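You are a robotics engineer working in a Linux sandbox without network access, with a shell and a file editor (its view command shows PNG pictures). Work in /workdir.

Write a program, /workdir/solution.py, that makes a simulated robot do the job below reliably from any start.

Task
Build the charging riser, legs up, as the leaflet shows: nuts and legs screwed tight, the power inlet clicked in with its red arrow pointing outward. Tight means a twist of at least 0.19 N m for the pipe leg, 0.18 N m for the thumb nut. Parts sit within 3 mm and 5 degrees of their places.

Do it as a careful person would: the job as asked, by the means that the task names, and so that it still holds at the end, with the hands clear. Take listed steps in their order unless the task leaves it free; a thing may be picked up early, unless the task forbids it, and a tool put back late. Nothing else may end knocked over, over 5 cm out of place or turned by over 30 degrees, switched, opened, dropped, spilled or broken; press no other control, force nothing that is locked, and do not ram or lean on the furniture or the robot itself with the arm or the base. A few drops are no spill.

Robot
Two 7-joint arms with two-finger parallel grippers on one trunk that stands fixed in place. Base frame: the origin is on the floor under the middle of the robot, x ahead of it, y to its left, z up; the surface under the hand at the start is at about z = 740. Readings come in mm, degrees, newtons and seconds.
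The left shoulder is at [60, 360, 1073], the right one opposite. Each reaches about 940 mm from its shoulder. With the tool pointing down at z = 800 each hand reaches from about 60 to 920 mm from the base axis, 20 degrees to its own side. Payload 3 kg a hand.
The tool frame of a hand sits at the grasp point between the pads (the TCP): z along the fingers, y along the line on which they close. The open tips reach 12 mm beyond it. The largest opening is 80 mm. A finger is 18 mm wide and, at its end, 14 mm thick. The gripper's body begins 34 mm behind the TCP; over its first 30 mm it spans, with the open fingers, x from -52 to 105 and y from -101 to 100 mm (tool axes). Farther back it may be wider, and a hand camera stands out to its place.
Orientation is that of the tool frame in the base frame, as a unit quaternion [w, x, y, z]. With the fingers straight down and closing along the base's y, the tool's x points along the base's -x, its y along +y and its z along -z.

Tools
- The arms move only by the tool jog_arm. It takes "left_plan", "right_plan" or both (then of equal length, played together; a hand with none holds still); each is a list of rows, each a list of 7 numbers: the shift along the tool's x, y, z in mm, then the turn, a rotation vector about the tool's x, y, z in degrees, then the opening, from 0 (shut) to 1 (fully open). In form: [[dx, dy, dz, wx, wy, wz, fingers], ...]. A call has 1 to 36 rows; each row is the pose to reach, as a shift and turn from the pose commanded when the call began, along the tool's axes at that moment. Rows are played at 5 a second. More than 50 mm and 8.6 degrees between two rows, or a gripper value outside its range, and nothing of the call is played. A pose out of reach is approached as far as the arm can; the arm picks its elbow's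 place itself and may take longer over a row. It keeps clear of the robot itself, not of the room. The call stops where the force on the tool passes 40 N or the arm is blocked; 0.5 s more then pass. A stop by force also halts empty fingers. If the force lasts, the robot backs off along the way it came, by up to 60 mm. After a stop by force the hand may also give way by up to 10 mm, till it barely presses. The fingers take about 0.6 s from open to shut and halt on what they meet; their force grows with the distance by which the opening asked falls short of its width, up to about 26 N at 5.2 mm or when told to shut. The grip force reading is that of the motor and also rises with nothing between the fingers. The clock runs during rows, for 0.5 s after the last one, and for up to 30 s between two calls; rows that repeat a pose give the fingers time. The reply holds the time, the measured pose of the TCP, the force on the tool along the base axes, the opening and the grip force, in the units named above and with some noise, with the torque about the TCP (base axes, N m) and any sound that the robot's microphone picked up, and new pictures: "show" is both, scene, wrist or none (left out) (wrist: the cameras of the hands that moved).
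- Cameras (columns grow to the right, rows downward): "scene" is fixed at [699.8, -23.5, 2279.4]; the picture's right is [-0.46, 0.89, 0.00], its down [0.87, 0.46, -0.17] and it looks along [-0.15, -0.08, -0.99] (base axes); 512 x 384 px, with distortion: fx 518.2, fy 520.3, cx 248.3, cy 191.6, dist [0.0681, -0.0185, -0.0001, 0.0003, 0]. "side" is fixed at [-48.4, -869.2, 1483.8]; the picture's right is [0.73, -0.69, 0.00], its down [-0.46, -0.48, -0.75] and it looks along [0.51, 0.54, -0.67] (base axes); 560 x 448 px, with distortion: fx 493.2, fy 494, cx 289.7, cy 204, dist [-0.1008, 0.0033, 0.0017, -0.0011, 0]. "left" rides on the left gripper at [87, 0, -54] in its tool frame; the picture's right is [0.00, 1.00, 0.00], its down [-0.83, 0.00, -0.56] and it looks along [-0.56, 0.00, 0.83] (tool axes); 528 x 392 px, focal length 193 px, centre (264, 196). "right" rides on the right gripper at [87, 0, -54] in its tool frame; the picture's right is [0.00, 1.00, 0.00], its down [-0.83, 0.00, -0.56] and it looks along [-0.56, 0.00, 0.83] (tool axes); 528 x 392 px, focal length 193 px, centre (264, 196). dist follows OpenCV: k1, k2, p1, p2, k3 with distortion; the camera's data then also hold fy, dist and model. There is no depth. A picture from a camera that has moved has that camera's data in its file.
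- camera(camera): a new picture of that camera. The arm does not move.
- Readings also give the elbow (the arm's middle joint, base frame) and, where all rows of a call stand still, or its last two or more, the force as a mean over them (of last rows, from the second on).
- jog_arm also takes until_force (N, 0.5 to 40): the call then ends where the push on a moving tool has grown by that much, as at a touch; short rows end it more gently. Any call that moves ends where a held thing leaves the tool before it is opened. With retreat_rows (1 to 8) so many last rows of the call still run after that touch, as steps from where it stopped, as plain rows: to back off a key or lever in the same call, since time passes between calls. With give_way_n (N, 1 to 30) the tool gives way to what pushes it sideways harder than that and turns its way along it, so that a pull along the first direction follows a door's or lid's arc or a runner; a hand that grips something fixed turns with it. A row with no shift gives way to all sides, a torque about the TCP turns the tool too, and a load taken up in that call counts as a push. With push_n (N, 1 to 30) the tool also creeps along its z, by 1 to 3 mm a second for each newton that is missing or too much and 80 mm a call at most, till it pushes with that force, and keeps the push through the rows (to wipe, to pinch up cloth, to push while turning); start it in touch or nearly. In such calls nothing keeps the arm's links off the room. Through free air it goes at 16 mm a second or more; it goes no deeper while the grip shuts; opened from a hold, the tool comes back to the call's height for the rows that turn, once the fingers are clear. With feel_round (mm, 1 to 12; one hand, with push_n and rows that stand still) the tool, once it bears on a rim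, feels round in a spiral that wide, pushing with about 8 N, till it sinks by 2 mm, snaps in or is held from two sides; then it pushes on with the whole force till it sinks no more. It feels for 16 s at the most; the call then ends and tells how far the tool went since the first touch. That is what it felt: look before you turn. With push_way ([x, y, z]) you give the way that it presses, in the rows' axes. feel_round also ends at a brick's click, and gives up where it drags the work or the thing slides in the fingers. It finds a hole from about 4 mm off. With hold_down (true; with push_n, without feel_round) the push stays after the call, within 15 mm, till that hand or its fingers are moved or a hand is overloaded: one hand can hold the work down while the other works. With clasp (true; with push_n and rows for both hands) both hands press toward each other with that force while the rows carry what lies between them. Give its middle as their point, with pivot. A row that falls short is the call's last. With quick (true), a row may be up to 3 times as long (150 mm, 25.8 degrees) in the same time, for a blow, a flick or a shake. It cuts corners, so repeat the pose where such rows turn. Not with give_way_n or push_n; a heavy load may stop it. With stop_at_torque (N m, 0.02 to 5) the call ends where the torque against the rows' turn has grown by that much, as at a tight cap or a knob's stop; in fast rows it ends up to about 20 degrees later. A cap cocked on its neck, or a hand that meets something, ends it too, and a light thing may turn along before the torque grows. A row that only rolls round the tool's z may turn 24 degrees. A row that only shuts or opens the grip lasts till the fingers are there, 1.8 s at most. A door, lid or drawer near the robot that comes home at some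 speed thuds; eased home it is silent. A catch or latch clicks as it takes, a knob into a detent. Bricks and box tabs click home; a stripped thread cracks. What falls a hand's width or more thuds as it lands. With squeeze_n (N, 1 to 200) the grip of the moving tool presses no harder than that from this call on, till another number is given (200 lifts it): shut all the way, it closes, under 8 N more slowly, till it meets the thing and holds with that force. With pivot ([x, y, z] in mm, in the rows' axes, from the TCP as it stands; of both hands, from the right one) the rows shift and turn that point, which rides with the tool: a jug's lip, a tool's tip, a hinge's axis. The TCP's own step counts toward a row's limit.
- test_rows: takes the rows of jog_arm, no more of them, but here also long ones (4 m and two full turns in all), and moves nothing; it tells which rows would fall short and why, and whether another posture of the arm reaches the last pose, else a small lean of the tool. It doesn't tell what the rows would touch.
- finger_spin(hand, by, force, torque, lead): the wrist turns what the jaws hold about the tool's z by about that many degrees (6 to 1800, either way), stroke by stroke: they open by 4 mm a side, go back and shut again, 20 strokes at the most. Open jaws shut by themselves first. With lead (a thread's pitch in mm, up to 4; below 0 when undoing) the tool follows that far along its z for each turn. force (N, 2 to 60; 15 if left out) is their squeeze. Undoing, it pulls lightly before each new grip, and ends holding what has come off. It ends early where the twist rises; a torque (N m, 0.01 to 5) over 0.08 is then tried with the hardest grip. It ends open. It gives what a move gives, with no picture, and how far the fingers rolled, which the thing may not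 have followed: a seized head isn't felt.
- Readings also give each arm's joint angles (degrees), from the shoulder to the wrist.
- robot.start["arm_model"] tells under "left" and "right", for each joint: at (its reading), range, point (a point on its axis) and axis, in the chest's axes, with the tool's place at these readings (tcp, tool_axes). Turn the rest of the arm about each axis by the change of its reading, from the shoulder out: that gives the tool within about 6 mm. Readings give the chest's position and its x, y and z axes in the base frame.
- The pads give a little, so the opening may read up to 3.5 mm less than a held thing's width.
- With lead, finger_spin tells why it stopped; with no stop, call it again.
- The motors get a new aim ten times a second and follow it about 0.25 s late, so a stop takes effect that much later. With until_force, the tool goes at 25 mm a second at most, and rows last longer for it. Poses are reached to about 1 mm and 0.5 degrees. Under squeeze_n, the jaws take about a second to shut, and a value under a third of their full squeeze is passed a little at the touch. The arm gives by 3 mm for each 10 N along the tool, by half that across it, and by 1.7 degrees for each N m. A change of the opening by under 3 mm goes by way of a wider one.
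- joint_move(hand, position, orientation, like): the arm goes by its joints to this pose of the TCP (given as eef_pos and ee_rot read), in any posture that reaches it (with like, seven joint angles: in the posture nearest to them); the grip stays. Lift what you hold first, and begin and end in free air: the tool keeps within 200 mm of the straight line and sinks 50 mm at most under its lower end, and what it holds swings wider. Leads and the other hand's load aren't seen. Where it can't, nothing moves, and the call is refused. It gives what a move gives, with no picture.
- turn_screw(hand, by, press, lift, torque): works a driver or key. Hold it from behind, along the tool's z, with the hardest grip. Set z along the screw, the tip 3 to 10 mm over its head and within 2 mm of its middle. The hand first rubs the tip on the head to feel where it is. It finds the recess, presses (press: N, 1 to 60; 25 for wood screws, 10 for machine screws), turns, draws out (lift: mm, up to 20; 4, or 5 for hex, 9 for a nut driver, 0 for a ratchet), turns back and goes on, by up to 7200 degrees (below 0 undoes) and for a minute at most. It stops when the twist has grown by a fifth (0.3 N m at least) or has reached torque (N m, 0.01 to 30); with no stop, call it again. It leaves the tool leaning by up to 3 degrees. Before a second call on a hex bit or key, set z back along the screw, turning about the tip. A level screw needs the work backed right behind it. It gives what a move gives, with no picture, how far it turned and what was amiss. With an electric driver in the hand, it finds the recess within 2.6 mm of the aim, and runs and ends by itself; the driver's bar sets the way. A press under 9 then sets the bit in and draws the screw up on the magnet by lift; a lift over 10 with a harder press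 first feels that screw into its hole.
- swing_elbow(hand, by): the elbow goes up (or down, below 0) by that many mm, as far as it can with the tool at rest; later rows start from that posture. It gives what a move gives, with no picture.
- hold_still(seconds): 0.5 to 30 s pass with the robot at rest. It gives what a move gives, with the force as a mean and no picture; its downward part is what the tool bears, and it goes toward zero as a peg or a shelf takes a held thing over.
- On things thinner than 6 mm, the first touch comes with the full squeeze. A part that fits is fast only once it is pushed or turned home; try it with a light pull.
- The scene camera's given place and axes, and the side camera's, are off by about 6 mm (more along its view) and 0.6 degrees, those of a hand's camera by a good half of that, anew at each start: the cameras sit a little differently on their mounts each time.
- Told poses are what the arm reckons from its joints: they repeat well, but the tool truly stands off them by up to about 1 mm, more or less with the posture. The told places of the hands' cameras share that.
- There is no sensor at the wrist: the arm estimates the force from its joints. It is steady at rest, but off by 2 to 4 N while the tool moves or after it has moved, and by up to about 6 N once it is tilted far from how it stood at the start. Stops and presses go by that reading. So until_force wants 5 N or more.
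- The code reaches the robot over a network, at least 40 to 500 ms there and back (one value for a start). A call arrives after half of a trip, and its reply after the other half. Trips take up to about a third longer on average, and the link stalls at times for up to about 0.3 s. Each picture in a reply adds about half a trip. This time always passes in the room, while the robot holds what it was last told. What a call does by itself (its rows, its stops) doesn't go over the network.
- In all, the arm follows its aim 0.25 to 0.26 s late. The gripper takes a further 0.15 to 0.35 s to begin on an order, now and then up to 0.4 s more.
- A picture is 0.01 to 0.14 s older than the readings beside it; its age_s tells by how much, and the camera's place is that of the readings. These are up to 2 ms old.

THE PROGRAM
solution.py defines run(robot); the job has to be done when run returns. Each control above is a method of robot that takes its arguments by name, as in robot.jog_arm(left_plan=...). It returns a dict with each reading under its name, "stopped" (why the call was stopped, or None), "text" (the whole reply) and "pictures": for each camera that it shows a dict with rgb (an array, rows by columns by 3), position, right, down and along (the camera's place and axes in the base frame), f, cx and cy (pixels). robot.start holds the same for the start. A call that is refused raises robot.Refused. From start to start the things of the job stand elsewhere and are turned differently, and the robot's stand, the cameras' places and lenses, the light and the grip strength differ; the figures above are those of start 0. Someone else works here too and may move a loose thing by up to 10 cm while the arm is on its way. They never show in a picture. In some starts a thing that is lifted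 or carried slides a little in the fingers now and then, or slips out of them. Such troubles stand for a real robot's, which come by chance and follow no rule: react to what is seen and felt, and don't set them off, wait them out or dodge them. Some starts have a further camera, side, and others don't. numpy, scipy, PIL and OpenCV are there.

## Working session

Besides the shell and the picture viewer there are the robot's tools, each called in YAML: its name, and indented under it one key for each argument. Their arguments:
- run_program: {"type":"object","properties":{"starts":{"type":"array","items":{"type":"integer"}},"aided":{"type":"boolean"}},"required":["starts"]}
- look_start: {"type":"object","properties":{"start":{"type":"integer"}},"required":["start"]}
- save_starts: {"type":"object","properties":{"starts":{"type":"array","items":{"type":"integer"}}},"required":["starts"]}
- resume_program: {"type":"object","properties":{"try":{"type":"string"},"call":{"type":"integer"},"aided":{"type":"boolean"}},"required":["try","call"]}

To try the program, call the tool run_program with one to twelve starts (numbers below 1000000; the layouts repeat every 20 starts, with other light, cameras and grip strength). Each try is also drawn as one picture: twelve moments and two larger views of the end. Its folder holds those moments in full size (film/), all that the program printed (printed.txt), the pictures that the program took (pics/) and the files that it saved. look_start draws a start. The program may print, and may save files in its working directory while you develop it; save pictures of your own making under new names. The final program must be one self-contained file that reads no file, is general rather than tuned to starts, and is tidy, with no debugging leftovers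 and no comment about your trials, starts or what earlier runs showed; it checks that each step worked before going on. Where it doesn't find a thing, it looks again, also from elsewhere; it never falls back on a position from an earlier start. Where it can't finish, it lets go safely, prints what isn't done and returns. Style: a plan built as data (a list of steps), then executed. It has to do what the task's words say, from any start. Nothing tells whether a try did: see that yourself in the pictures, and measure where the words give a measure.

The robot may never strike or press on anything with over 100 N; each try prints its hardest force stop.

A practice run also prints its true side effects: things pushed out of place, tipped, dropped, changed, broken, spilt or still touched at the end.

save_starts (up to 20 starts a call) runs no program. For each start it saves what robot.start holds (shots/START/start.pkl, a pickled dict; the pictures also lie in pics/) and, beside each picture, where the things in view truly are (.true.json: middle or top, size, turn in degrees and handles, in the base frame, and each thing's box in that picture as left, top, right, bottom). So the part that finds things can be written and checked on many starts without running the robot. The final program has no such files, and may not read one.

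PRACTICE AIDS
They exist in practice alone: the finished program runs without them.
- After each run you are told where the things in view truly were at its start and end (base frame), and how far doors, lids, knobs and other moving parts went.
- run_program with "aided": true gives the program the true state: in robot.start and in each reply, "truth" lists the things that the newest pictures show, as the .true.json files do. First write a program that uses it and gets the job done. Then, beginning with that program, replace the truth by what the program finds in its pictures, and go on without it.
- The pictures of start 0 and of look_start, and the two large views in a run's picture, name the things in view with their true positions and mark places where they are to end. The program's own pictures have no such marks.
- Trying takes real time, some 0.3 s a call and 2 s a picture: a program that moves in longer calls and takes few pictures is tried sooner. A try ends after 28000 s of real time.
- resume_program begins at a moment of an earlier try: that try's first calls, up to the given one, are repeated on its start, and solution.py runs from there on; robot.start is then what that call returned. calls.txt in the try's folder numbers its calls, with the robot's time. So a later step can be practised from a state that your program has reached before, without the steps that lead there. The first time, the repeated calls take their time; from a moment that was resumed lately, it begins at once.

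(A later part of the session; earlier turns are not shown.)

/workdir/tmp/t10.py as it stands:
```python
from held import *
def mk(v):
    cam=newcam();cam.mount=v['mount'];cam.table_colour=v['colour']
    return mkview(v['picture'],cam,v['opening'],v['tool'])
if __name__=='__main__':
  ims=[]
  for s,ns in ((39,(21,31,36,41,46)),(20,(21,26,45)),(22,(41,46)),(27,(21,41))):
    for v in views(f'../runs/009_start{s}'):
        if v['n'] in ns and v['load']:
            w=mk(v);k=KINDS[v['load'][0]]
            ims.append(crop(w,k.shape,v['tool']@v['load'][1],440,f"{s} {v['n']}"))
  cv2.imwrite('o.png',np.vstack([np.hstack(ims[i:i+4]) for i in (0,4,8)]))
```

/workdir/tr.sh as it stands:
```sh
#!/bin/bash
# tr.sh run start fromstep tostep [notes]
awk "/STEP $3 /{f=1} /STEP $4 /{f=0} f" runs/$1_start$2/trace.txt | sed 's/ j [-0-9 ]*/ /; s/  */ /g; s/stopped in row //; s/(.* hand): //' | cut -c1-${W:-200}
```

```bash
cd /workdir && grep " joi " runs/*/trace.txt | cut -c1-220 | tail -8; grep -l joint_move runs/*/calls.txt | wc -l;  grep -h "refused" runs/*/printed.txt | sort | uniq -c | head; cat src/a_geometry.py | sed -n 1,114p
```

```text
runs/013_start33/trace.txt:311 550.1 r joi  452.4 -180.5 939.6 y29.8 t0.1 F -1 1 -2 tw0.07 o56.4 j 23 -7 2 149 0 38 -6
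runs/013_start36/trace.txt:17 33.3 l joi  667.0 448.1 1040.8 y0.2 t0.2 F -1 -2 1 tw-0.09 o80.1 j -9 13 0 106 0 61 -8
runs/013_start36/trace.txt:34 69.5 r joi  616.0 -312.1 1041.9 y-0.3 t0.2 F 0 0 -2 tw0.01 o80.1 j -3 3 8 119 -1 58 6
runs/013_start36/trace.txt:517 1127.4 l joi  764.9 284.3 982.8 y-45.1 t0.3 F -3 -2 1 tw0.12 o47.8 j 6 33 0 84 0 63 -39
runs/013_start38/trace.txt:32 56.6 r joi  665.4 -361.2 1041.3 y-0.2 t0.2 F 0 0 -3 tw-0.02 o80.1 j -1 11 1 108 0 60 0
runs/013_start38/trace.txt:521 990.5 l joi  794.1 222.6 1100.3 y-29.8 t0.1 F 1 0 0 tw0.14 o48.0 j 11 41 -1 54 1 85 -20
runs/013_start39/trace.txt:237 459.6 r joi  446.5 -212.6 1099.8 y60.1 t0.1 F -2 -1 0 tw-0.11 o55.6 j 20 -25 0 140 0 65 -39
runs/013_start39/trace.txt:494 941.9 r joi  623.7 136.5 1013.1 y45.0 t0.1 F -1 -2 0 tw-0.09 o37.4 j 40 42 1 65 -1 73 -3
30
     10 coil unit: the left arm refused a move: it found no way there; nothing moved; trying again
"""Builds the charging riser, legs up, in the order of its leaflet.

Everything is found with the hand cameras, which are first calibrated on the board.
Lengths are in mm and angles in degrees; poses are 4 x 4 matrices.
"""
import contextlib
import copy
import itertools
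import re
from dataclasses import dataclass, field, replace
from functools import cache, cached_property, lru_cache

import cv2
import numpy as np
from scipy.optimize import least_squares
from scipy.spatial import ConvexHull
from scipy.spatial.transform import Rotation


class Trouble(Exception):
    """Something did not go as planned."""


class Shortfall(Trouble):
    """An arm did not get where it was sent."""


class Stuck(Trouble):
    """Trouble that trying again will not mend."""


# ---------------------------------------------------------------- geometry

X, Y, Z, RX, RY, RZ = range(6)
ALL_AXES = [X, Y, Z, RX, RY, RZ]
inv, norm = np.linalg.inv, np.linalg.norm


def pose_of(x=0.0, y=0.0, z=0.0, rx=0.0, ry=0.0, rz=0.0):
    """The pose given by a shift and a rotation vector."""
    pose = np.eye(4)
    pose[:3, :3] = cv2.Rodrigues(np.radians([rx, ry, rz]))[0]
    pose[:3, 3] = x, y, z
    return pose


def pose_from(position, axes):
    return pose_of(*position, *Rotation.from_matrix(np.transpose(axes)).as_rotvec(degrees=True))


def vector_of(pose):
    return np.r_[pose[:3, 3], Rotation.from_matrix(pose[:3, :3]).as_rotvec(degrees=True)]


def apply(pose, points):
    return np.asarray(points, float) @ pose[:3, :3].T + pose[:3, 3]


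def raised(pose, height):
    return pose_of(z=height) @ pose


def at_height(pose, z):
    return raised(pose, z - pose[2, 3])


def yaw_of(pose):
    return np.degrees(np.arctan2(pose[1, 0], pose[0, 0]))


def tilt_of(pose):
    return np.degrees(np.arccos(np.clip(pose[2, 2], -1, 1)))


def lean_of(tool):
    return 180 - tilt_of(tool)


def wrapped(angle, period=360):
    return (angle + period / 2) % period - period / 2


def ring(radius, z, count=32):
    angle = np.linspace(0, 2 * np.pi, count, endpoint=False)
    return np.c_[radius * np.cos(angle), radius * np.sin(angle), np.full(count, z)]


def lathe(*profile):
    """The corners of a convex turned body, from (radius, z) pairs."""
    return np.vstack([ring(radius, z) for radius, z in profile])


def block(length, width, height, radius):
    """The corners of a block with rounded upright edges that stands on the origin."""
    middles = itertools.product(*[(radius - side / 2, side / 2 - radius) for side in (length, width)], (0, height))
    return np.vstack([ring(radius, 0, 12) + middle for middle in middles])


def grid(*axes):
    return np.stack(np.meshgrid(*axes, indexing="ij"), -1).reshape(-1, len(axes)).astype(float)


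def rectangle(x0, x1, y0, y1):
    return np.array([[x1, y1], [x0, y1], [x0, y0], [x1, y0]], float)


def skin(solid, spacing):
    """Points all over the surface of a convex solid."""
    points = []
    for first, second, third in solid[ConvexHull(solid).simplices]:
        parts = grid(*[np.linspace(0, 1, int(2 * norm(end - first) / spacing) + 2) for end in (second, third)])
        points.append(first + parts[parts.sum(1) < 1.001] @ [second - first, third - first])
    points = np.vstack([solid, *points])
    return points[np.unique((points / spacing).round(), axis=0, return_index=True)[1]]
```

```bash
cd /workdir && echo 37; W=230 ./tr.sh 025 37 7 8 | grep -v "view [0-9]* look_from" | head -90
```

```text
37
## STEP 7 thumb nut (0, 82, 5)
## grasp thumb nut left [635.34 392.61 776.86 -0. -0. -3.58] hold [15.5] 0 35.5 True 135.4
364 795.6 l jog n=15 634.5 392.5 902.0 y-3.2 t0.0 F -1 2 0 tw0.07 o35.6 
365 796.7 l jog n=2 634.4 392.2 886.9 y-3.7 t0.0 F -1 1 -1 tw-0.02 o35.6 
366 view 97 look_at
## look thumb nut 110 [ 0.31 -0. 0. 0. 0. -0. ] 0.75
367 798.8 l jog n=4 634.7 392.6 901.7 y-3.7 t0.0 F 0 2 -1 tw-0.08 o35.6 
368 800.0 l jog n=3 636.7 392.9 829.0 y-3.6 t1.2 F -2 1 14 tw-0.06 o35.6 
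369 view 98 look_at
## look thumb nut 45 [-0.4 0.06 0. 0. 0. -0. ] 0.72
## height [ 1.04 -0.01 -1.28 0. 0. -0. ] 0.89
370 801.2 l jog n=1 642.0 392.4 827.9 y-3.5 t3.5 F -2 1 5 tw0.09 o35.6 1 the force on the tool passed its limit at 43 N (the readings are from after the stop); 
## TROUBLE the left arm was stopped
371 802.8 l jog n=5 642.0 392.7 867.0 y-3.6 t2.8 F -1 2 0 tw-0.19 o35.6 
## examine thumb nut [635.25 392.68 768.96]
372 808.7 l jog n=24 635.6 392.9 902.4 y-176.8 t0.8 F -1 2 0 tw-0.02 o79.9 
373 809.7 l jog n=2 635.9 393.2 898.7 y-176.7 t0.8 F -1 2 0 tw-0.08 o79.9 
375 813.3 l jog n=14 635.8 392.9 900.8 y-86.8 t0.6 F -2 1 0 tw-0.00 o79.9 
376 814.3 l jog n=2 635.7 392.7 898.8 y-86.9 t0.6 F -2 2 1 tw0.12 o79.9 
378 817.9 l jog n=14 635.3 392.8 901.1 y3.2 t0.3 F -2 2 1 tw-0.00 o79.9 
379 818.9 l jog n=2 635.6 393.0 898.7 y3.1 t0.4 F -2 1 0 tw0.15 o79.9 
381 822.6 l jog n=14 635.1 393.6 900.7 y93.0 t0.2 F -1 2 0 tw0.04 o79.9 
382 823.6 l jog n=2 635.5 393.3 899.4 y92.9 t0.2 F -2 0 1 tw-0.06 o79.9 
## identify t1 18.6 0.73; t171 9.8 0.36; t44 7.2 0.30; [635.55 392.79 769.16]
## examined thumb nut [635.61 392.75 769.16] tilt 0 score 0.73
## grasp thumb nut left [ 635.61 392.75 777.06 -0. -0. -168.49] hold [15.5] 0 45.5 True 156.4
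384 844.3 l jog n=35 636.1 393.2 901.0 y-168.5 t0.3 F -2 1 0 tw0.03 o45.9 
385 845.3 l jog n=2 636.0 393.1 886.5 y-168.3 t0.5 F -2 1 0 tw-0.07 o45.9 
386 view 103 look_at
## look thumb nut 110 [ 1.58 10.57 0. 0. 0. -0. ] 0.0
## TROUBLE the thumb nut does not lie as it did
387 847.4 l jog n=5 635.5 392.9 926.4 y-168.4 t0.5 F -1 1 -1 tw-0.09 o45.9 
## examine thumb nut [635.61 392.75 769.16]
388 848.9 l jog n=2 635.6 392.7 926.4 y-176.7 t0.3 F -2 2 1 tw-0.03 o79.9 
389 849.9 l jog n=2 635.7 393.2 899.3 y-176.6 t0.3 F -2 1 0 tw0.04 o79.9 
391 853.5 l jog n=14 635.7 392.7 901.0 y-86.8 t0.2 F -1 1 0 tw0.03 o79.9 
392 854.5 l jog n=2 635.6 392.8 899.9 y-86.9 t0.2 F -1 1 -1 tw0.15 o79.9 
394 858.0 l jog n=14 635.8 392.8 901.5 y3.3 t0.1 F -1 2 0 tw-0.04 o79.9 
395 859.0 l jog n=2 635.5 392.8 899.4 y3.2 t0.1 F -3 1 0 tw-0.08 o79.9 
397 862.6 l jog n=14 635.8 392.9 901.5 y93.2 t0.1 F -2 2 0 tw-0.04 o79.9 
398 863.6 l jog n=2 635.9 393.1 899.5 y93.1 t0.1 F -2 1 1 tw-0.04 o79.9 
## identify t1 18.1 0.72; t175 9.8 0.36; t23 9.3 0.39; [635.43 392.78 768.95]
## examined thumb nut [635.41 392.65 768.97] tilt 0 score 0.72
## grasp thumb nut left [635.41 392.65 776.87 -0. -0. -33.49] hold [15.5] 0 35.5 True 184.8
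400 886.3 l jog n=19 635.5 393.0 901.4 y-33.6 t0.3 F -2 0 0 tw0.06 o35.6 
401 887.3 l jog n=2 635.7 392.8 886.9 y-33.6 t0.3 F -1 1 -1 tw0.13 o35.6 
402 view 108 look_at
## look thumb nut 110 [-6.54 3.76 0. 0. 0. -0. ] 0.0
## TROUBLE the thumb nut does not lie as it did
403 889.5 l jog n=5 635.5 393.0 926.7 y-33.6 t0.3 F -2 0 0 tw0.06 o35.6 
## examine thumb nut [635.41 392.65 768.97]
404 894.6 l jog n=19 635.7 392.5 926.7 y-176.7 t0.3 F -1 0 0 tw-0.04 o79.9 
405 895.6 l jog n=2 635.7 392.8 899.7 y-176.7 t0.3 F -3 3 0 tw0.05 o79.9 
407 899.2 l jog n=14 635.5 392.5 901.7 y-86.8 t0.2 F -1 0 0 tw0.07 o79.9 
408 900.2 l jog n=2 635.4 392.6 899.5 y-86.8 t0.2 F -2 2 0 tw0.07 o79.9 
410 903.8 l jog n=14 634.9 393.0 901.1 y3.3 t0.2 F -2 2 0 tw-0.10 o79.9 
411 904.8 l jog n=2 635.2 392.6 899.5 y3.2 t0.2 F -1 2 0 tw0.13 o79.9 
413 908.4 l jog n=14 635.3 393.1 901.3 y93.1 t0.3 F -1 2 0 tw-0.05 o79.9 
414 909.4 l jog n=2 635.3 393.0 899.5 y93.0 t0.3 F 0 1 0 tw-0.09 o79.9 
## identify t3 17.9 0.71; t175 9.5 0.35; t24 8.8 0.36; [635.33 392.98 768.97]
## examined thumb nut [635.46 392.85 768.98] tilt 0 score 0.71
## grasp thumb nut left [635.46 392.85 776.88 -0. -0. -93.49] hold [15.5] 0 35.5 True 212.6
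416 933.7 l jog n=26 635.4 393.0 901.5 y-93.5 t0.3 F -2 2 -1 tw0.02 o35.6 
417 934.7 l jog n=2 635.7 392.8 886.7 y-93.5 t0.3 F -2 2 1 tw0.09 o35.6 
418 view 113 look_at
## look thumb nut 110 [-0.14 -0.03 0. 0. 0. -0. ] 0.82
419 936.7 l jog n=4 635.6 392.9 901.6 y-93.5 t0.3 F -1 1 -1 tw-0.05 o35.6 
420 937.8 l jog n=3 634.7 392.8 848.7 y-93.5 t0.4 F -3 -1 -3 tw-0.23 o35.6 3 the force on the tool passed its limit at 40 N (the readings are from after the stop); 
## TROUBLE the left arm was stopped
421 939.4 l jog n=5 636.1 392.5 897.9 y-93.5 t0.3 F -1 2 0 tw0.02 o35.6 
## examine thumb nut [635.32 392.83 768.98]
422 943.1 l jog n=13 635.3 393.3 901.8 y-176.6 t0.4 F -1 0 0 tw-0.07 o79.6 
423 944.1 l jog n=2 635.5 393.2 899.7 y-176.4 t0.4 F -1 3 1 tw0.08 o79.6 
425 947.7 l jog n=14 635.2 393.5 902.0 y-86.9 t0.2 F -2 2 1 tw-0.04 o79.6 
426 948.7 l jog n=2 635.5 393.2 899.1 y-87.0 t0.2 F -1 2 1 tw0.11 o79.6 
428 952.2 l jog n=14 635.8 392.6 902.1 y3.4 t0.2 F -2 1 0 tw-0.03 o79.6 
429 953.2 l jog n=2 635.8 392.8 899.9 y3.3 t0.2 F -2 1 0 tw0.15 o79.6 
431 956.8 l jog n=14 635.7 393.2 902.0 y93.4 t0.5 F -1 1 -1 tw0.02 o79.6 
432 957.8 l jog n=2 635.6 393.3 899.6 y93.3 t0.5 F -1 1 0 tw0.03 o79.6 
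## identify t2 17.8 0.70; t23 9.2 0.38; t172 8.9 0.33; [635.38 392.79 769.14]
## examined thumb nut [635.42 392.69 769.1 ] tilt 0 score 0.70
## grasp thumb nut left [635.42 392.69 777. 0. -0. 86.51] hold [15.5] 0 35.5 True 245.7
434 977.0 l jog n=4 635.6 393.1 901.6 y86.5 t0.1 F -1 1 0 tw-0.08 o35.3 
435 978.0 l jog n=2 635.7 392.8 887.2 y86.5 t0.1 F 0 3 0 tw0.13 o35.3 
436 view 118 look_at
## look thumb nut 110 [-0. -0.18 0. 0. 0. -0. ] 0.81
437 980.0 l jog n=4 636.1 392.5 902.1 y86.5 t0.1 F -1 2 0 tw-0.18 o35.3 
438 981.2 l jog n=3 635.5 391.6 841.0 y86.4 t0.2 F -2 1 3 tw0.05 o35.3 3 the force on the tool passed its limit at 40 N (the readings are from after the stop); 
## TROUBLE the left arm was stopped
439 982.8 l jog n=5 635.5 392.2 880.0 y86.5 t0.1 F -1 1 -1 tw-0.03 o35.3 
```

```bash
cd /workdir && for s in 39 40 65 33; do echo "== $s"; cat runs/025_start$s/printed.txt | cut -c1-300 | head; done; grep -n "STEP\|DROP" runs/025_start39/trace.txt | tail -8; ls runs/025_start39; 
```

```text
== 39
0/5:74 5/23:63 7/12:STUCK no thumb nut is to be seen []
== 40
2/13:55 5/23:52 8/5:65 10/13:25 12/11:STUCK a pipe leg could not be fitted []
== 65
0/10:90 4/17:30 5/23:68 6/3:75 7/17:91 8/14:25 9/3:40 12/17:192 14/17:34 15/15:STUCK no pipe leg is to be seen []
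== 33
2/15:30 5/23:STUCK a cover plate could not be fitted []
214:## STEP 2 foam pad (0, -33, -8)
243:## STEP 3 foam pad (0, 33, -8)
272:## STEP 4 power inlet (-78.45, 0, -13.2)
309:## STEP 5 cover plate (0, 0, 0.5)
327:## DROP [ 626.1  -131.4   821.1     0.      0.5    83.84]
399:## STEP 6 thumb nut (0, -82, 5)
470:## STEP 7 thumb nut (0, 82, 5)
489:## DROP [631.4   32.9  902.5   -0.12   0.24 -65.09]
calls.txt
film
film.png
pics
printed.txt
solution.py
trace.txt
views.pkl
```

```bash
cd /workdir && W=200 ./tr.sh 025 39 6 9 | grep "^##" | head -120; cat tmp/held.py tmp/around.py tmp/pics.py
```

```text
## STEP 6 thumb nut (0, -82, 5)
## grasp thumb nut right [470.52 128.63 756.46 0. -0. 54.12] hold [15.5] 0 45.5 True 5.7
## look thumb nut 110 [ 0. -0.01 0. 0. 0. 0. ] 0.72
## look thumb nut 45 [-0.05 -0.12 0. 0. 0. 0. ] 0.67
## height [-0.02 0.01 0.1 0. 0. 0. ] 0.83
## gripped [ 0.18 0.04 -0.46 0.15 -0.05 -0. ] 0.89 seen 0.1
## load [-1.28 -0.16 0.84 0. 2.05 0. ] 0.97 -0.16 0.85 
## board [ 0.07 -0.46 0.24 0. 0. -0.07] 0.98
## touch gap 6.9 rest 6.1 entry 12.3 [0. 0. 0.]
## stroke 152 152 False [-0.33 -0.08]
## stroke 236 389 False [-0.03 -0.38]
## stroke 239 628 False [-0.13 -0.38]
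## stroke 238 866 False [-0.03 0.12]
## stroke 238 1104 False [ 0.07 -0.28]
## stroke 238 1342 False [-0.23 0.12]
## stroke 238 1580 False [-0.23 0.12]
## stroke 237 1817 False [-0.43 0.02]
## stroke 238 2054 False [-1.03 0.72]
## stroke 139 2193 True [-0.93 0.12]
## stroke 7 2203 True [-0.33 0.12]
## board [-0.48 0.21 -0.42 0. 0. 0.02] 0.95
## seated? [-0.6 0.15 0. ] 0.86 colour 1.00 match 0.86
## STEP 7 thumb nut (0, 82, 5)
## grasp thumb nut left [621.96 362.58 756.46 -0. -0. -80.89] hold [15.5] 0 45.5 True 8.8
## look thumb nut 110 [ 0.02 -0.01 0. 0. 0. -0. ] 0.71
## look thumb nut 45 [-0.29 0.3 0. 0. 0. -0. ] 0.72
## height [ 0.25 -0.57 -0.61 0. 0. -0. ] 0.84
## gripped [-1.01 -0.05 -0.66 -0.16 -0.01 0. ] 0.88 seen 0.6
## DROP [631.4 32.9 902.5 -0.12 0.24 -65.09]
## TROUBLE dropped on purpose
## examine thumb nut [610.57 151.48 748.56]
## identify t90 6.3 0.28; t89 4.5 0.20; t10 4.2 0.18; [610.52 145.59 754.48]
## examined thumb nut [610.52 145.59 754.48] tilt 90 score 0.28
## strays (0.41, array([766., 165., 757.])) (0.51, array([752., 183., 777.])) (0.45, array([679., 192., 777.])) (0.41, array([606., 200., 777.])) (0.47, array([533., 205., 777.]))
## examine thumb nut [751.74 182.83 776.96]
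## identify t107 3.1 0.11; t49 2.6 0.11; t27 2.5 0.10; [755.76 202.08 751.3 ]
## examined thumb nut [755.76 202.08 751.3 ] tilt 107 score 0.11
## examine thumb nut [532.59 205.04 776.96]
## identify t30 2.8 0.12; t8 2.8 0.11; t49 2.6 0.11; [524.94 218.45 756.72]
## examined thumb nut [524.94 218.45 756.72] tilt 30 score 0.12
## strays (0.37, array([532., 216., 777.])) (0.54, array([603., 149., 757.]))
## strays (0.36, array([598., 210., 777.])) (0.56, array([605., 149., 757.])) (0.4, array([670., 202., 777.])) (0.44, array([745., 192., 777.]))
## strays (0.47, array([526., 199., 777.])) (0.62, array([652., 179., 757.])) (0.44, array([600., 200., 777.])) (0.59, array([702., 174., 757.])) (0.45, array([671., 185., 777.])) (0.43, array([737., 
## examine thumb nut [652.31 178.92 756.96]
## identify t89 2.5 0.10; t98 2.4 0.09; t12 2.2 0.09; [675.61 187.18 753.94]
## examined thumb nut [675.61 187.18 753.94] tilt 89 score 0.10
## examine thumb nut [701.93 173.84 756.96]
## identify t94 2.4 0.09; t89 2.2 0.09; t33 1.9 0.08; [678.83 188.67 747.42]
## examined thumb nut [678.83 188.67 747.42] tilt 94 score 0.09
## examine thumb nut [612.54 151.31 748.56]
## identify t90 6.5 0.29; t90 4.8 0.22; t9 4.4 0.17; [610.58 145.46 753.76]
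## examined thumb nut [610.58 145.46 753.76] tilt 90 score 0.29
## strays (0.46, array([518., 214., 777.])) (0.43, array([592., 204., 777.])) (0.41, array([668., 195., 777.]))
## examine thumb nut [518.23 213.79 776.96]
## identify t121 2.4 0.09; t46 2.4 0.10; t117 2.2 0.08; [520.17 222.6 760.49]
## examined thumb nut [520.17 222.6 760.49] tilt 121 score 0.09
## strays
## strays
## strays (0.43, array([592., 221., 777.]))
## strays
## strays
## strays
## strays
## strays
## strays (0.39, array([531., 223., 777.])) (0.35, array([601., 216., 777.]))
## strays (0.46, array([533., 234., 777.])) (0.52, array([609., 223., 777.]))
## examine thumb nut [608.69 222.91 776.96]
## identify t84 2.4 0.10; t119 2.3 0.08; t112 2.3 0.09; [601.56 209.98 758.06]
## examined thumb nut [601.56 209.98 758.06] tilt 84 score 0.10
## examine thumb nut [533.02 234.24 776.96]
## identify t18 2.8 0.12; t117 2.4 0.09; t66 2.2 0.10; [519.56 218.76 754.89]
## examined thumb nut [519.56 218.76 754.89] tilt 18 score 0.12
## strays (0.51, array([596., 223., 777.]))
## examine thumb nut [595.53 222.92 776.96]
## identify t6 2.6 0.10; t117 2.4 0.09; t74 2.3 0.10; [598.16 213.05 752.44]
## examined thumb nut [598.27 213.37 752.96] tilt 0 score 0.10
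## strays
## strays
## strays
## strays
## strays (0.41, array([601., 207., 777.])) (0.4, array([527., 213., 777.]))
## strays (0.23, array([780., 463., 757.])) (0.43, array([741., 467., 757.]))
## strays (0.45, array([757., 200., 777.]))
## examine thumb nut [757.28 200.43 776.96]
## identify t95 2.9 0.12; t121 2.5 0.09; t5 2.3 0.09; [756.22 200.17 753.07]
## examined thumb nut [756.22 200.17 753.07] tilt 95 score 0.12
## strays (0.55, array([594., 491., 757.])) (0.43, array([677., 205., 777.]))
## examine thumb nut [593.69 490.55 756.96]
## identify t98 0.6 0.02; t68 0.6 0.02; t76 0.4 0.02; [574.39 502.49 748.38]
## examined thumb nut [574.39 502.49 748.38] tilt 98 score 0.02
## strays
## strays
## strays
## strays
import sys,pickle,glob
from lib import *
NAMES={'coil unit':'charging coil unit','flange':'leg flange'}
def views(path):
    f=open(path+'/views.pkl','rb')
    while True:
        try: yield pickle.load(f)
        except Exception: return
if __name__=='__main__':
  for path in sys.argv[1:]:
    print(path)
    for v in views(path):
        if v['load'] and v['truth']:
            name,pose=v['load']; k=[k for k in KINDS if k.name==name][0] if isinstance(KINDS,(list,tuple)) else [k for k in KINDS.values() if k.name==name][0]
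            est=apply(v['tool']@pose,(0,0,k.height/2))
            c=[t for t in v['truth'] if t['name']==NAMES.get(name,name)]
            if not c: continue
            t=min(c,key=lambda t:norm(np.array(t['centre'])-est))
            print('  ',v['n'],v['why'],name,(np.array(t['centre'])-est).round(1),'yaw',round(wrapped(t['yaw']-yaw_of(v['tool']@pose),90),1) if k.symmetry else '','tilt',t['tilt'])
# around.py run:start:n:x,y,z[:half] ... crops round a world point
from t10 import *
ims=[];cache={}
for a in sys.argv[1:]:
    run,s,n,p,*h=a.split(':');h=float(h[0]) if h else 35
    D=cache.get((run,s)) or cache.setdefault((run,s),{v['n']:v for v in views(f'../runs/{run}_start{s}')})
    for n in map(int,n.split(',')):
        w=mk(D[n]);P=np.array(eval(p),float);c=w.pixels(P);k=150/(h*w.focus/(inv(w.pose)@np.r_[P,1])[2])
        im=cv2.warpAffine(w.raw,np.array([[k,0,150-k*c[0]],[0,k,150-k*c[1]]]),(300,300),flags=cv2.INTER_CUBIC)[:,:,::-1].copy()
        cv2.putText(im,f"{s} {n}",(2,14),0,.5,(255,0,255),1);ims.append(im)
while len(ims)%6: ims.append(ims[0]*0)
cv2.imwrite('o.png',np.vstack([np.hstack(ims[i:i+6]) for i in range(0,len(ims),6)]))
# pics.py run:start:n,n,n ... [zoom] : raw pictures (central crop)
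from held import *
import os
Zm=float(os.environ.get('Z',1));ims=[]
for a in sys.argv[1:]:
    run,s,ns=a.split(':');ns=list(map(int,ns.split(',')))
    for v in views(f'../runs/{run}_start{s}'):
        if v['n'] in ns:
            im=v['picture']['rgb'][:,:,::-1];cy=int(os.environ.get('CY',196 if Zm==1 else 130))
            M=np.array([[Zm,0,264-Zm*264],[0,Zm,196-Zm*cy]],float)
            im=cv2.warpAffine(im,M,(528,392),flags=cv2.INTER_CUBIC);cv2.putText(im,f"{s} {v['n']} {v['why']}",(2,14),0,.5,(255,0,255),1);ims.append(im)
while len(ims)%3: ims.append(ims[0]*0)
cv2.imwrite('o.png',np.vstack([np.hstack(ims[i:i+3]) for i in range(0,len(ims),3)]))
```

```bash
cd /workdir && W=200 ./tr.sh 025 39 7 9 | grep -n "view\|examine" | head -20; echo; W=160 ./tr.sh 025 65 15 16 | grep "^##\|view" | awk '/view/{printf "%s ", $3; next} {print}' | head -70
```

```text
6:321 view 88 look_at
10:324 view 89 look_at
16:328 view 90 pick_up
24:333 view 91 look_from
25:## examine thumb nut [610.57 151.48 748.56]
28:336 view 92 look_from
31:339 view 93 look_from
33:341 view 94 look_from
36:344 view 95 look_from
38:## examined thumb nut [610.52 145.59 754.48] tilt 90 score 0.28
40:## examine thumb nut [751.74 182.83 776.96]
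44:348 view 96 look_from
47:351 view 97 look_from
50:354 view 98 look_from
53:357 view 99 look_from
55:## examined thumb nut [755.76 202.08 751.3 ] tilt 107 score 0.11
56:## examine thumb nut [532.59 205.04 776.96]
60:361 view 100 look_from
63:364 view 101 look_from
65:366 view 102 look_from

## STEP 15 pipe leg (-52, 160, 5.5)
## TROUBLE no pipe leg is within reach
227 ## strays (0.76, array([ 315., -116., 756.]))
## examine pipe leg [ 315.48 -116.42 756.19]
228 229 230 231 ## identify t23 0.1 0.01; t91 0.1 0.01; t43 0.1 0.00; [ 297.3 -147.43 783.59]
## examined pipe leg [ 297.3 -147.43 783.59] tilt 23 score 0.01
232 ## strays (0.44, array([ 238., -240., 756.]))
233 ## strays
234 ## strays (0.51, array([694., 273., 760.]))
## examine pipe leg [694.3 272.78 760.19]
235 236 237 238 ## identify t88 3.5 0.15; t106 3.4 0.15; t90 3.2 0.14; [687.83 286.62 756.22]
## examined pipe leg [687.83 286.62 756.22] tilt 88 score 0.15
239 ## strays (0.43, array([ 405., -128., 756.]))
240 ## strays
241 ## strays
242 ## strays
243 ## strays (0.57, array([406., -48., 756.]))
## examine pipe leg [406.01 -47.55 756.19]
244 245 246 247 ## identify t180 7.6 0.32; t0 2.9 0.11; t19 1.9 0.08; [396.19 -76.66 787.08]
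## examined pipe leg [396.11 -76.65 787.04] tilt 180 score 0.32
248 ## strays
249 ## strays
250 ## strays
251 ## strays (0.63, array([ 388., -125., 756.]))
## examine pipe leg [ 388.23 -125.46 756.19]
252 253 254 255 ## identify t49 0.7 0.03; t23 0.6 0.03; t69 0.5 0.02; [400.46 -97.17 776.92]
## examined pipe leg [400.46 -97.17 776.92] tilt 49 score 0.03
256 ## strays
257 ## strays
258 ## strays (0.58, array([ 381., -195., 756.]))
## examine pipe leg [ 381.05 -194.94 756.19]
259 260 261 262 ## identify t2 0.0 0.00; t44 0.0 0.00; t21 0.0 0.00; [ 354.55 -216.66 779.83]
## examined pipe leg [ 354.55 -216.66 779.83] tilt 2 score 0.00
263 ## strays (0.64, array([384., -41., 756.]))
## examine pipe leg [383.79 -41.45 756.19]
264 265 266 267 ## identify t22 1.3 0.05; t179 0.6 0.03; t21 0.5 0.02; [387.52 -68.27 773.84]
## examined pipe leg [387.52 -68.27 773.84] tilt 22 score 0.05
268 ## strays (0.48, array([292., 47., 756.]))
## examine pipe leg [291.99 46.58 756.19]
269 270 271 272 ## identify t68 0.0 0.00; t112 0.0 0.00; t92 0.0 0.00; [310.34 61.03 763.12]
## examined pipe leg [310.34 61.03 763.12] tilt 68 score 0.00
273 ## strays
274 ## strays (0.69, array([378., 21., 756.]))
## examine pipe leg [377.9 21.11 756.19]
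275 276 277 278 ## identify t66 0.0 0.00; t90 0.0 0.00; t46 0.0 0.00; [353.43 40.11 776.36]
## examined pipe leg [353.43 40.11 776.36] tilt 66 score 0.00
279 ## strays (0.63, array([ 367., -118., 756.]))
## examine pipe leg [ 366.79 -117.8 756.19]
280 281 282 283 ## identify t22 1.0 0.04; t89 0.7 0.03; t45 0.4 0.02; [398.7 -87.7 768.98]
## examined pipe leg [398.7 -87.7 768.98] tilt 22 score 0.04
284 ## strays
285 ## strays (0.63, array([ 313., -185., 756.]))
## examine pipe leg [ 312.59 -184.52 756.19]
286 287 288 289 ## identify t24 0.2 0.01; t113 0.1 0.00; t47 0.1 0.00; [ 299.33 -206.47 779.02]
## examined pipe leg [ 299.33 -206.47 779.02] tilt 24 score 0.01
290 ## strays (0.3, array([626., 309., 776.])) (0.67, array([389., -89., 756.]))
## examine pipe leg [389.11 -88.84 756.19]
291 292 293 294 ## identify t180 7.6 0.32; t0 1.9 0.07; t21 1.7 0.07; [396.91 -77.17 783.53]
## examined pipe leg [396.89 -77.16 782.53] tilt 180 score 0.32
295 ## strays (0.61, array([361., -52., 756.]))
## examine pipe leg [361.38 -52.18 756.19]
296 297 298 299 ## identify t180 2.1 0.09; t20 1.1 0.04; t20 1.0 0.04; [391.81 -73.76 776.86]
## examined pipe leg [391.89 -73.54 777.07] tilt 180 score 0.09
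300 ## strays
301 ## strays
302 ## strays (0.61, array([356., 18., 756.]))
## examine pipe leg [356.07 17.53 756.19]
303 304 305 306 ## identify t45 0.0 0.00; t85 0.0 0.00; t109 0.0 0.00; [349.51 10.36 769.98]
## examined pipe leg [349.51 10.36 769.98] tilt 45 score 0.00
```

```bash
cd /workdir && W=200 ./tr.sh 025 40 12 13 | grep "^##\|view\|force\|TOUCH" | awk '/ view/{printf "%s ", $3; next} {print}' | grep -v "## look\|## height\|identify" | head -70; echo;  W=200 ./tr.sh 025 33 5 6 | grep "^##\|view\|force\|TOUCH" | awk '/ view/{printf "%s ", $3; next} {print}' | grep -v "## look\|## height\|identify" | head -70
```

```text
## STEP 12 pipe leg (52, -160, 5.5)
## grasp pipe leg right [505.7 269.22 861.24 0. -0. 99.07] hold [101.] 0 44.7 True 6.4
124 ## gripped [-0.14 -0.05 0.16 -0.03 0.32 -0. ] 0.73 seen -0.7
## DROP [ 544.4 -124.4 914.5 0.24 -0.37 71.29]
## TROUBLE dropped on purpose
125 ## strays (0.53, array([544., 61., 788.]))
## examine pipe leg [543.99 60.61 788.24]
## examined pipe leg [540.24 49.62 782.51] tilt 89 score 0.59
## grasp pipe leg right [536.56 7.88 787.04 38.99 35.71 -89.05] hold [99.46] 42 34.7 False 211.5
524 947.1 r jog n=11 until=8 535.7 -0.4 794.9 y-95.0 t46.7 F 1 1 -1 tw-0.20 o34.8 9 TOUCH; 
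## TROUBLE the hand met something beside the pipe leg
## examine pipe leg [539.98 50.19 782.51]
## examined pipe leg [540.29 50.16 783.3 ] tilt 89 score 0.62
## grasp pipe leg left [536.81 10.47 789.45 19.09 17.49 -93.59] hold [97.44] 66 34.7 False 229.9
544 996.9 l jog n=11 until=8 534.7 6.0 799.7 y-95.3 t23.0 F 0 2 5 tw0.08 o34.4 9 TOUCH; 
## TROUBLE the hand met something beside the pipe leg
## examine pipe leg [539.69 49.66 783.3 ]
## examined pipe leg [539.37 49.6 783.74] tilt 90 score 0.58
## grasp pipe leg left [535.53 5.95 789.41 39.58 36.25 -88.86] hold [101.32] 42 34.7 False 258.8
562 1039.5 l jog n=11 until=8 535.2 -0.6 795.0 y-95.1 t47.5 F -2 2 5 tw-0.19 o35.0 11 TOUCH; 
## TROUBLE the hand met something beside the pipe leg
## examine pipe leg [539.52 49.93 783.74]
## examined pipe leg [539.14 49.87 783.82] tilt 90 score 0.55
## grasp pipe leg right [535.63 10.11 789.49 17.57 -19.19 83.63] hold [97.44] 66 34.7 False 268.1
581 1086.6 r jog n=11 until=8 536.8 7.2 800.1 y84.8 t23.6 F 0 0 0 tw0.04 o34.4 9 TOUCH; 
## TROUBLE the hand met something beside the pipe leg
## examine pipe leg [540.31 49.86 783.82]
## examined pipe leg [540.21 49.82 783.05] tilt 89 score 0.62
## grasp pipe leg right [536.89 11.92 789.49 3.93 -4.29 84.94] hold [95.63] 84 34.7 False 297.8
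599 1127.9 r jog n=11 until=8 536.7 11.5 802.8 y85.0 t5.4 F -1 -1 1 tw-0.04 o34.4 8 TOUCH; 
## TROUBLE the hand met something beside the pipe leg
## examine pipe leg [539.95 50.08 783.05]
## examined pipe leg [540.08 49.71 783.16] tilt 90 score 0.61
## grasp pipe leg left [536.84 11.77 789.43 4.59 4.22 -94.8 ] hold [95.63] 84 34.7 False 307.0
618 1174.0 l jog n=10 until=8 536.0 10.8 802.0 y-95.4 t5.5 F 1 1 2 tw-0.05 o34.6 7 TOUCH; 
## TROUBLE the hand met something beside the pipe leg
## examine pipe leg [539.49 49.83 783.16]
## examined pipe leg [539.26 49.45 783.39] tilt 90 score 0.58
## grasp pipe leg left [535.74 9.67 788.87 19.87 18.19 -93.53] hold [97.44] 66 34.7 False 335.3
635 1213.5 l jog n=11 until=8 535.5 5.5 798.8 y-95.1 t24.1 F 2 0 3 tw-0.09 o34.8 9 TOUCH; 
## TROUBLE the hand met something beside the pipe leg
## examine pipe leg [539.51 49.65 783.39]
## examined pipe leg [539.31 49.88 783.4 ] tilt 90 score 0.58
## grasp pipe leg right [535.66 8.34 791.03 21.94 -23.95 82.92] hold [99.25] 60 34.7 False 349.2
654 1255.1 r jog n=10 until=8 536.8 3.9 797.9 y85.0 t29.5 F 0 -1 0 tw-0.06 o35.2 9 TOUCH; 
## TROUBLE the hand met something beside the pipe leg
## examine pipe leg [540.54 49.76 783.4 ]
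## examined pipe leg [540.3 49.63 783. ] tilt 90 score 0.57
## grasp pipe leg right [536.64 7.85 787.21 39.34 36.05 -88.91] hold [99.46] 42 34.7 False 371.5
672 1294.7 r jog n=10 until=8 535.8 -0.8 795.7 y-95.2 t47.7 F -2 0 1 tw0.01 o34.8 8 TOUCH; 
## TROUBLE the hand met something beside the pipe leg
## examine pipe leg [540.16 49.96 783. ]
## examined pipe leg [540.29 49.46 783.02] tilt 90 score 0.62
## grasp pipe leg left [536.97 11.52 789.26 4.64 4.25 -94.92] hold [95.63] 84 34.7 False 387.0
693 1347.5 l jog n=10 until=8 536.8 11.1 802.2 y-95.2 t5.6 F 3 1 3 tw0.07 o34.6 7 TOUCH; 
## TROUBLE the hand met something beside the pipe leg
## examine pipe leg [539.28 49.61 783.02]
## examined pipe leg [539.24 49.83 783.9 ] tilt 89 score 0.57
## grasp pipe leg left [535.66 10.1 789.74 19.48 17.8 -93.68] hold [97.44] 66 34.7 False 413.2
710 1387.9 l jog n=11 until=8 536.0 6.0 799.0 y-95.1 t23.7 F -1 0 3 tw-0.19 o34.8 9 TOUCH; 
## TROUBLE the hand met something beside the pipe leg

## STEP 5 cover plate (0, 0, 0.5)
## grasp cover plate right [ 609.36 -334.32 763.8 -0. -0. -6.02] hold [11.] 0 72.00000000000003 True 5.5
56 ## gripped [0.34 0. 0.3 0. 0. 0. ] 0.61 seen 0.3
## DROP [627. -31.7 820.1 -0.5 0.38 83.84]
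## TROUBLE dropped on purpose
## examine cover plate [626.48 -31.87 775.85]
## examined cover plate [648.95 -75.4 784.76] tilt 27 score 0.10
61 ## examine cover plate [ 636. -133.4 784.8]
## examined cover plate [ 636. -134.23 783.25] tilt 22 score 0.69
## shove True [41.03 -8.99 0. ] 322
## TROUBLE the cover plate had to be moved into the open
## examine cover plate [ 656.51 -138.73 783.25]
## examined cover plate [ 673.17 -151.93 773.8 ] tilt 0 score 0.75
## grasp cover plate right [ 673.17 -151.93 784.8 0. -0. 57. ] hold [13.5] 0 72.00000000000001 True 21.3
242 475.3 r jog n=11 until=8 672.7 -152.1 800.1 y57.5 t0.2 F -1 2 0 tw0.04 o72.0 7 TOUCH; 
## TROUBLE the hand met something beside the cover plate
## examine cover plate [ 672.78 -151.99 773.8 ]
## examined cover plate [ 673.14 -151.96 774. ] tilt 0 score 0.78
## grasp cover plate right [ 673.14 -151.96 785. 0. -0. 57.03] hold [13.5] 0 72.00000000000001 True 61.3
259 533.0 r jog n=11 until=8 673.1 -151.9 800.1 y57.1 t0.4 F 0 1 -1 tw-0.10 o72.0 8 TOUCH; 
## TROUBLE the hand met something beside the cover plate
## examine cover plate [ 672.9 -151.97 774. ]
## examined cover plate [ 672.84 -151.97 774.24] tilt 0 score 0.77
## grasp cover plate right [ 672.84 -151.97 785.24 0. -0. 57.03] hold [13.5] 0 72.00000000000003 True 69.3
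276 590.4 r jog n=11 until=8 673.3 -151.8 800.0 y57.1 t0.2 F -1 2 0 tw-0.06 o72.0 8 TOUCH; 
## TROUBLE the hand met something beside the cover plate
## examine cover plate [ 673.15 -151.72 774.24]
## examined cover plate [ 673.13 -151.8 774.15] tilt 0 score 0.77
## grasp cover plate right [ 673.13 -151.8 785.15 0. -0. 57.08] hold [13.5] 0 72.00000000000003 True 109.3
293 648.0 r jog n=11 until=8 671.9 -153.7 799.8 y57.2 t0.2 F 0 1 0 tw0.03 o72.0 8 TOUCH; 
## TROUBLE the hand met something beside the cover plate
## examine cover plate [ 672.09 -153.39 774.15]
## examined cover plate [ 673.01 -151.51 773.77] tilt 0 score 0.77
## grasp cover plate right [ 673.01 -151.51 784.77 0. -0. 56.99] hold [13.5] 0 72.00000000000001 True 149.3
310 705.7 r jog n=11 until=8 673.0 -152.5 800.1 y57.5 t0.1 F 0 1 1 tw-0.01 o72.0 7 TOUCH; 
## TROUBLE the hand met something beside the cover plate
## examine cover plate [ 672.84 -151.89 773.77]
## examined cover plate [ 672.92 -151.67 774.38] tilt 0 score 0.76
## grasp cover plate right [ 672.92 -151.67 785.38 0. -0. 57.09] hold [13.5] 0 72.00000000000001 True 189.3
327 763.5 r jog n=11 until=8 673.0 -151.7 799.7 y57.4 t0.6 F -1 3 0 tw-0.01 o72.0 8 TOUCH; 
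## TROUBLE the hand met something beside the cover plate
## examine cover plate [ 672.78 -151.85 774.38]
## examined cover plate [ 672.92 -151.94 774.68] tilt 0 score 0.76
## grasp cover plate right [ 672.92 -151.94 785.68 0. -0. 56.96] hold [13.5] 0 72.00000000000003 True 197.3
344 821.6 r jog n=11 until=8 672.1 -153.6 799.8 y57.4 t0.4 F 0 -2 -1 tw0.02 o72.0 8 TOUCH; 
## TROUBLE the hand met something beside the cover plate
## examine cover plate [ 671.92 -153.46 774.68]
## examined cover plate [ 672.99 -152.08 774.2 ] tilt 0 score 0.77
## grasp cover plate right [ 672.99 -152.08 785.2 0. -0. 57.02] hold [13.5] 0 72.00000000000003 True 237.3
361 879.2 r jog n=11 until=8 673.3 -151.8 800.3 y57.0 t0.2 F 1 2 0 tw0.01 o72.0 8 TOUCH; 
## TROUBLE the hand met something beside the cover plate
## examine cover plate [ 672.75 -151.85 774.2 ]
## examined cover plate [ 672.72 -151.9 773.96] tilt 0 score 0.77
## grasp cover plate right [ 672.72 -151.9 784.96 0. -0. 57.06] hold [13.5] 0 72.00000000000001 True 277.3
378 937.2 r jog n=11 until=8 673.4 -152.1 799.6 y57.4 t0.7 F 0 1 0 tw-0.05 o72.0 8 TOUCH; 
## TROUBLE the hand met something beside the cover plate
## examine cover plate [ 673.05 -151.96 773.96]
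## examined cover plate [ 673.02 -151.79 773.75] tilt 0 score 0.77
## grasp cover plate right [ 673.02 -151.79 784.75 0. -0. 57.01] hold [13.5] 0 72.00000000000003 True 301.3
395 995.0 r jog n=11 until=8 673.6 -152.0 800.1 y57.0 t0.3 F 0 0 1 tw0.05 o72.0 7 TOUCH; 
## TROUBLE the hand met something beside the cover plate
```

```bash
cd /workdir/tmp && python around.py 39:92,93,94,95:610,147,753:40 2>&1 | tail -1; python around.py 025:39:92,93,94,95:610,147,753:40 025:40:126,127,128,129:540,50,783:90 025:33:67,68,69,70:673,-152,775:110 && cp o.png o1.png; W=160; cd ..; ./tr.sh 025 65 12 15 | grep "^##" | grep -v "## look\|## height\|identify\|stroke\|strays" | cut -c1-170 | head -70
```

```text
FileNotFoundError: [Errno 2] No such file or directory: '../runs/39_start92,93,94,95/views.pkl'
## STEP 12 pipe leg (52, -160, 5.5)
## grasp pipe leg left [710.55 354.78 861.19 -0. -0. -51.07] hold [101.] 0 44.7 True 9.4
## gripped [ 0.18 -0.18 0.01 -0.1 0.05 0. ] 0.63 seen 0.4
## DROP [ 610.3 -195.9 911.9 0.12 -0. -70.78]
## TROUBLE dropped on purpose
## examine pipe leg [ 610.32 -196.45 838.3 ]
## examined pipe leg [ 599.74 -197.75 812.95] tilt 22 score 0.08
## examine pipe leg [ 612.35 -116.25 788.19]
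## examined pipe leg [ 611.4 -102.73 782.91] tilt 90 score 0.60
## grasp pipe leg right [ 601.31 -143.48 786.72 43.44 34. -96.95] hold [99.46] 42 34.7 False 212.0
## TROUBLE the hand met something beside the pipe leg
## examine pipe leg [ 610.32 -196.45 838.3 ]
## examined pipe leg [ 601.88 -172.24 813.52] tilt 112 score 0.12
## examine pipe leg [ 610.28 -101.71 782.91]
## examined pipe leg [ 610.31 -102.29 783.3 ] tilt 90 score 0.72
## grasp pipe leg left [ 600.87 -141.12 788.69 21.79 17.13 -101.93] hold [97.44] 66 34.7 False 230.2
## TROUBLE the hand met something beside the pipe leg
## examine pipe leg [ 610.32 -196.45 838.3 ]
## examined pipe leg [ 601.08 -196.04 812.1 ] tilt 23 score 0.07
## examine pipe leg [ 611.74 -101.83 783.3 ]
## examined pipe leg [ 611.1 -102.61 782.59] tilt 90 score 0.57
## grasp pipe leg right [ 600.8 -144.52 789.06 27.71 -35.34 72.59] hold [100.69] 48 34.7 False 252.0
## TROUBLE the pipe leg does not lie as it did
## examine pipe leg [ 610.32 -196.45 838.3 ]
## examined pipe leg [ 615.51 -188.52 806.79] tilt 24 score 0.10
## examine pipe leg [611.01 -99.8 782.59]
## examined pipe leg [ 610.35 -102.28 783.7 ] tilt 90 score 0.75
## grasp pipe leg right [ 603.37 -142.66 793.82 5.61 26.3 -104.34] hold [98.4] 72 34.7 False 254.2
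## gripped [-0.41 0.05 0.16 -0.16 -0.12 -0.02] 0.94 seen -0.3
## load [ 0. -0.01 -0.05 0. 0.07 -0. ] 0.94 -0.02 0.95 
## set down [396. -76. 740.19 0. -0. -80. ] tilt 0 lean 72
## examine pipe leg [396. -76. 797.69]
## examined pipe leg [396.13 -76.77 796.67] tilt 180 score 0.61
## grasp pipe leg left [634.94 362.88 861.19 -0. -0. -51.02] hold [101.] 0 44.7 True 9.4
## gripped [-0.07 0.28 -0.69 0.16 -0.2 -0. ] 0.74 seen 0.8
## load [ 8.93 1.41 -1.54 -0. -0.79 0. ] 0.48 -2.78 0.66 SLID 
## board [ 1.33 0.78 -1.01 0. 0. -0.33] 1.0
## touch gap 5.6 rest 4.6 entry 19.5 [-0. 0. 0.]
## board [-1.2 -0.33 0.39 0. 0. -0.1 ] 0.97
## seated? [-0.7 0.21 -0. ] 0.75 colour 1.00 match 0.77
## STEP 13 pipe leg (-52, -160, 5.5)
## grasp pipe leg left [557.11 370.99 861.19 -0. -0. -51.02] hold [101.] 0 44.7 True 6.4
## gripped [ 0.06 0.18 -0.19 0.1 -0.05 0. ] 0.74 seen -0.0
## load [-3.98 -0.22 2.26 -0. 1.04 0. ] 0.9 -0.53 0.74 
## board [ 0.21 -0.01 0.58 0. 0. -0.02] 1.0
## touch gap 4.4 rest 4.6 entry 19.5 [ 0. -0. 0.]
## board [-1.48 -0.2 -0.25 0. 0. -0.31] 0.99
## seated? [-1.15 0.25 -0. ] 0.84 colour 1.00 match 0.76
## STEP 14 pipe leg (52, 160, 5.5)
## grasp pipe leg left [480.16 379.27 861.19 -0. -0. -36.02] hold [101.] 0 44.7 True 5.1
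## gripped [ 0.6 0.06 0.11 0.04 0.11 -0. ] 0.74 seen 1.5
## load [ 4.79 0.08 -1.71 0. 0.79 -0. ] 0.67 -0.79 0.71 
## board [-1.23 1.47 -0.82 0. 0. -0.14] 0.99
## touch gap 5.1 rest 4.6 entry 19.5 [-0. -0. 0.]
## board [ 0.02 -0.34 0.18 0. 0. 0.1 ] 0.94
## seated? [-0.57 -0.08 0. ] 0.83 colour 1.00 match 0.81
```

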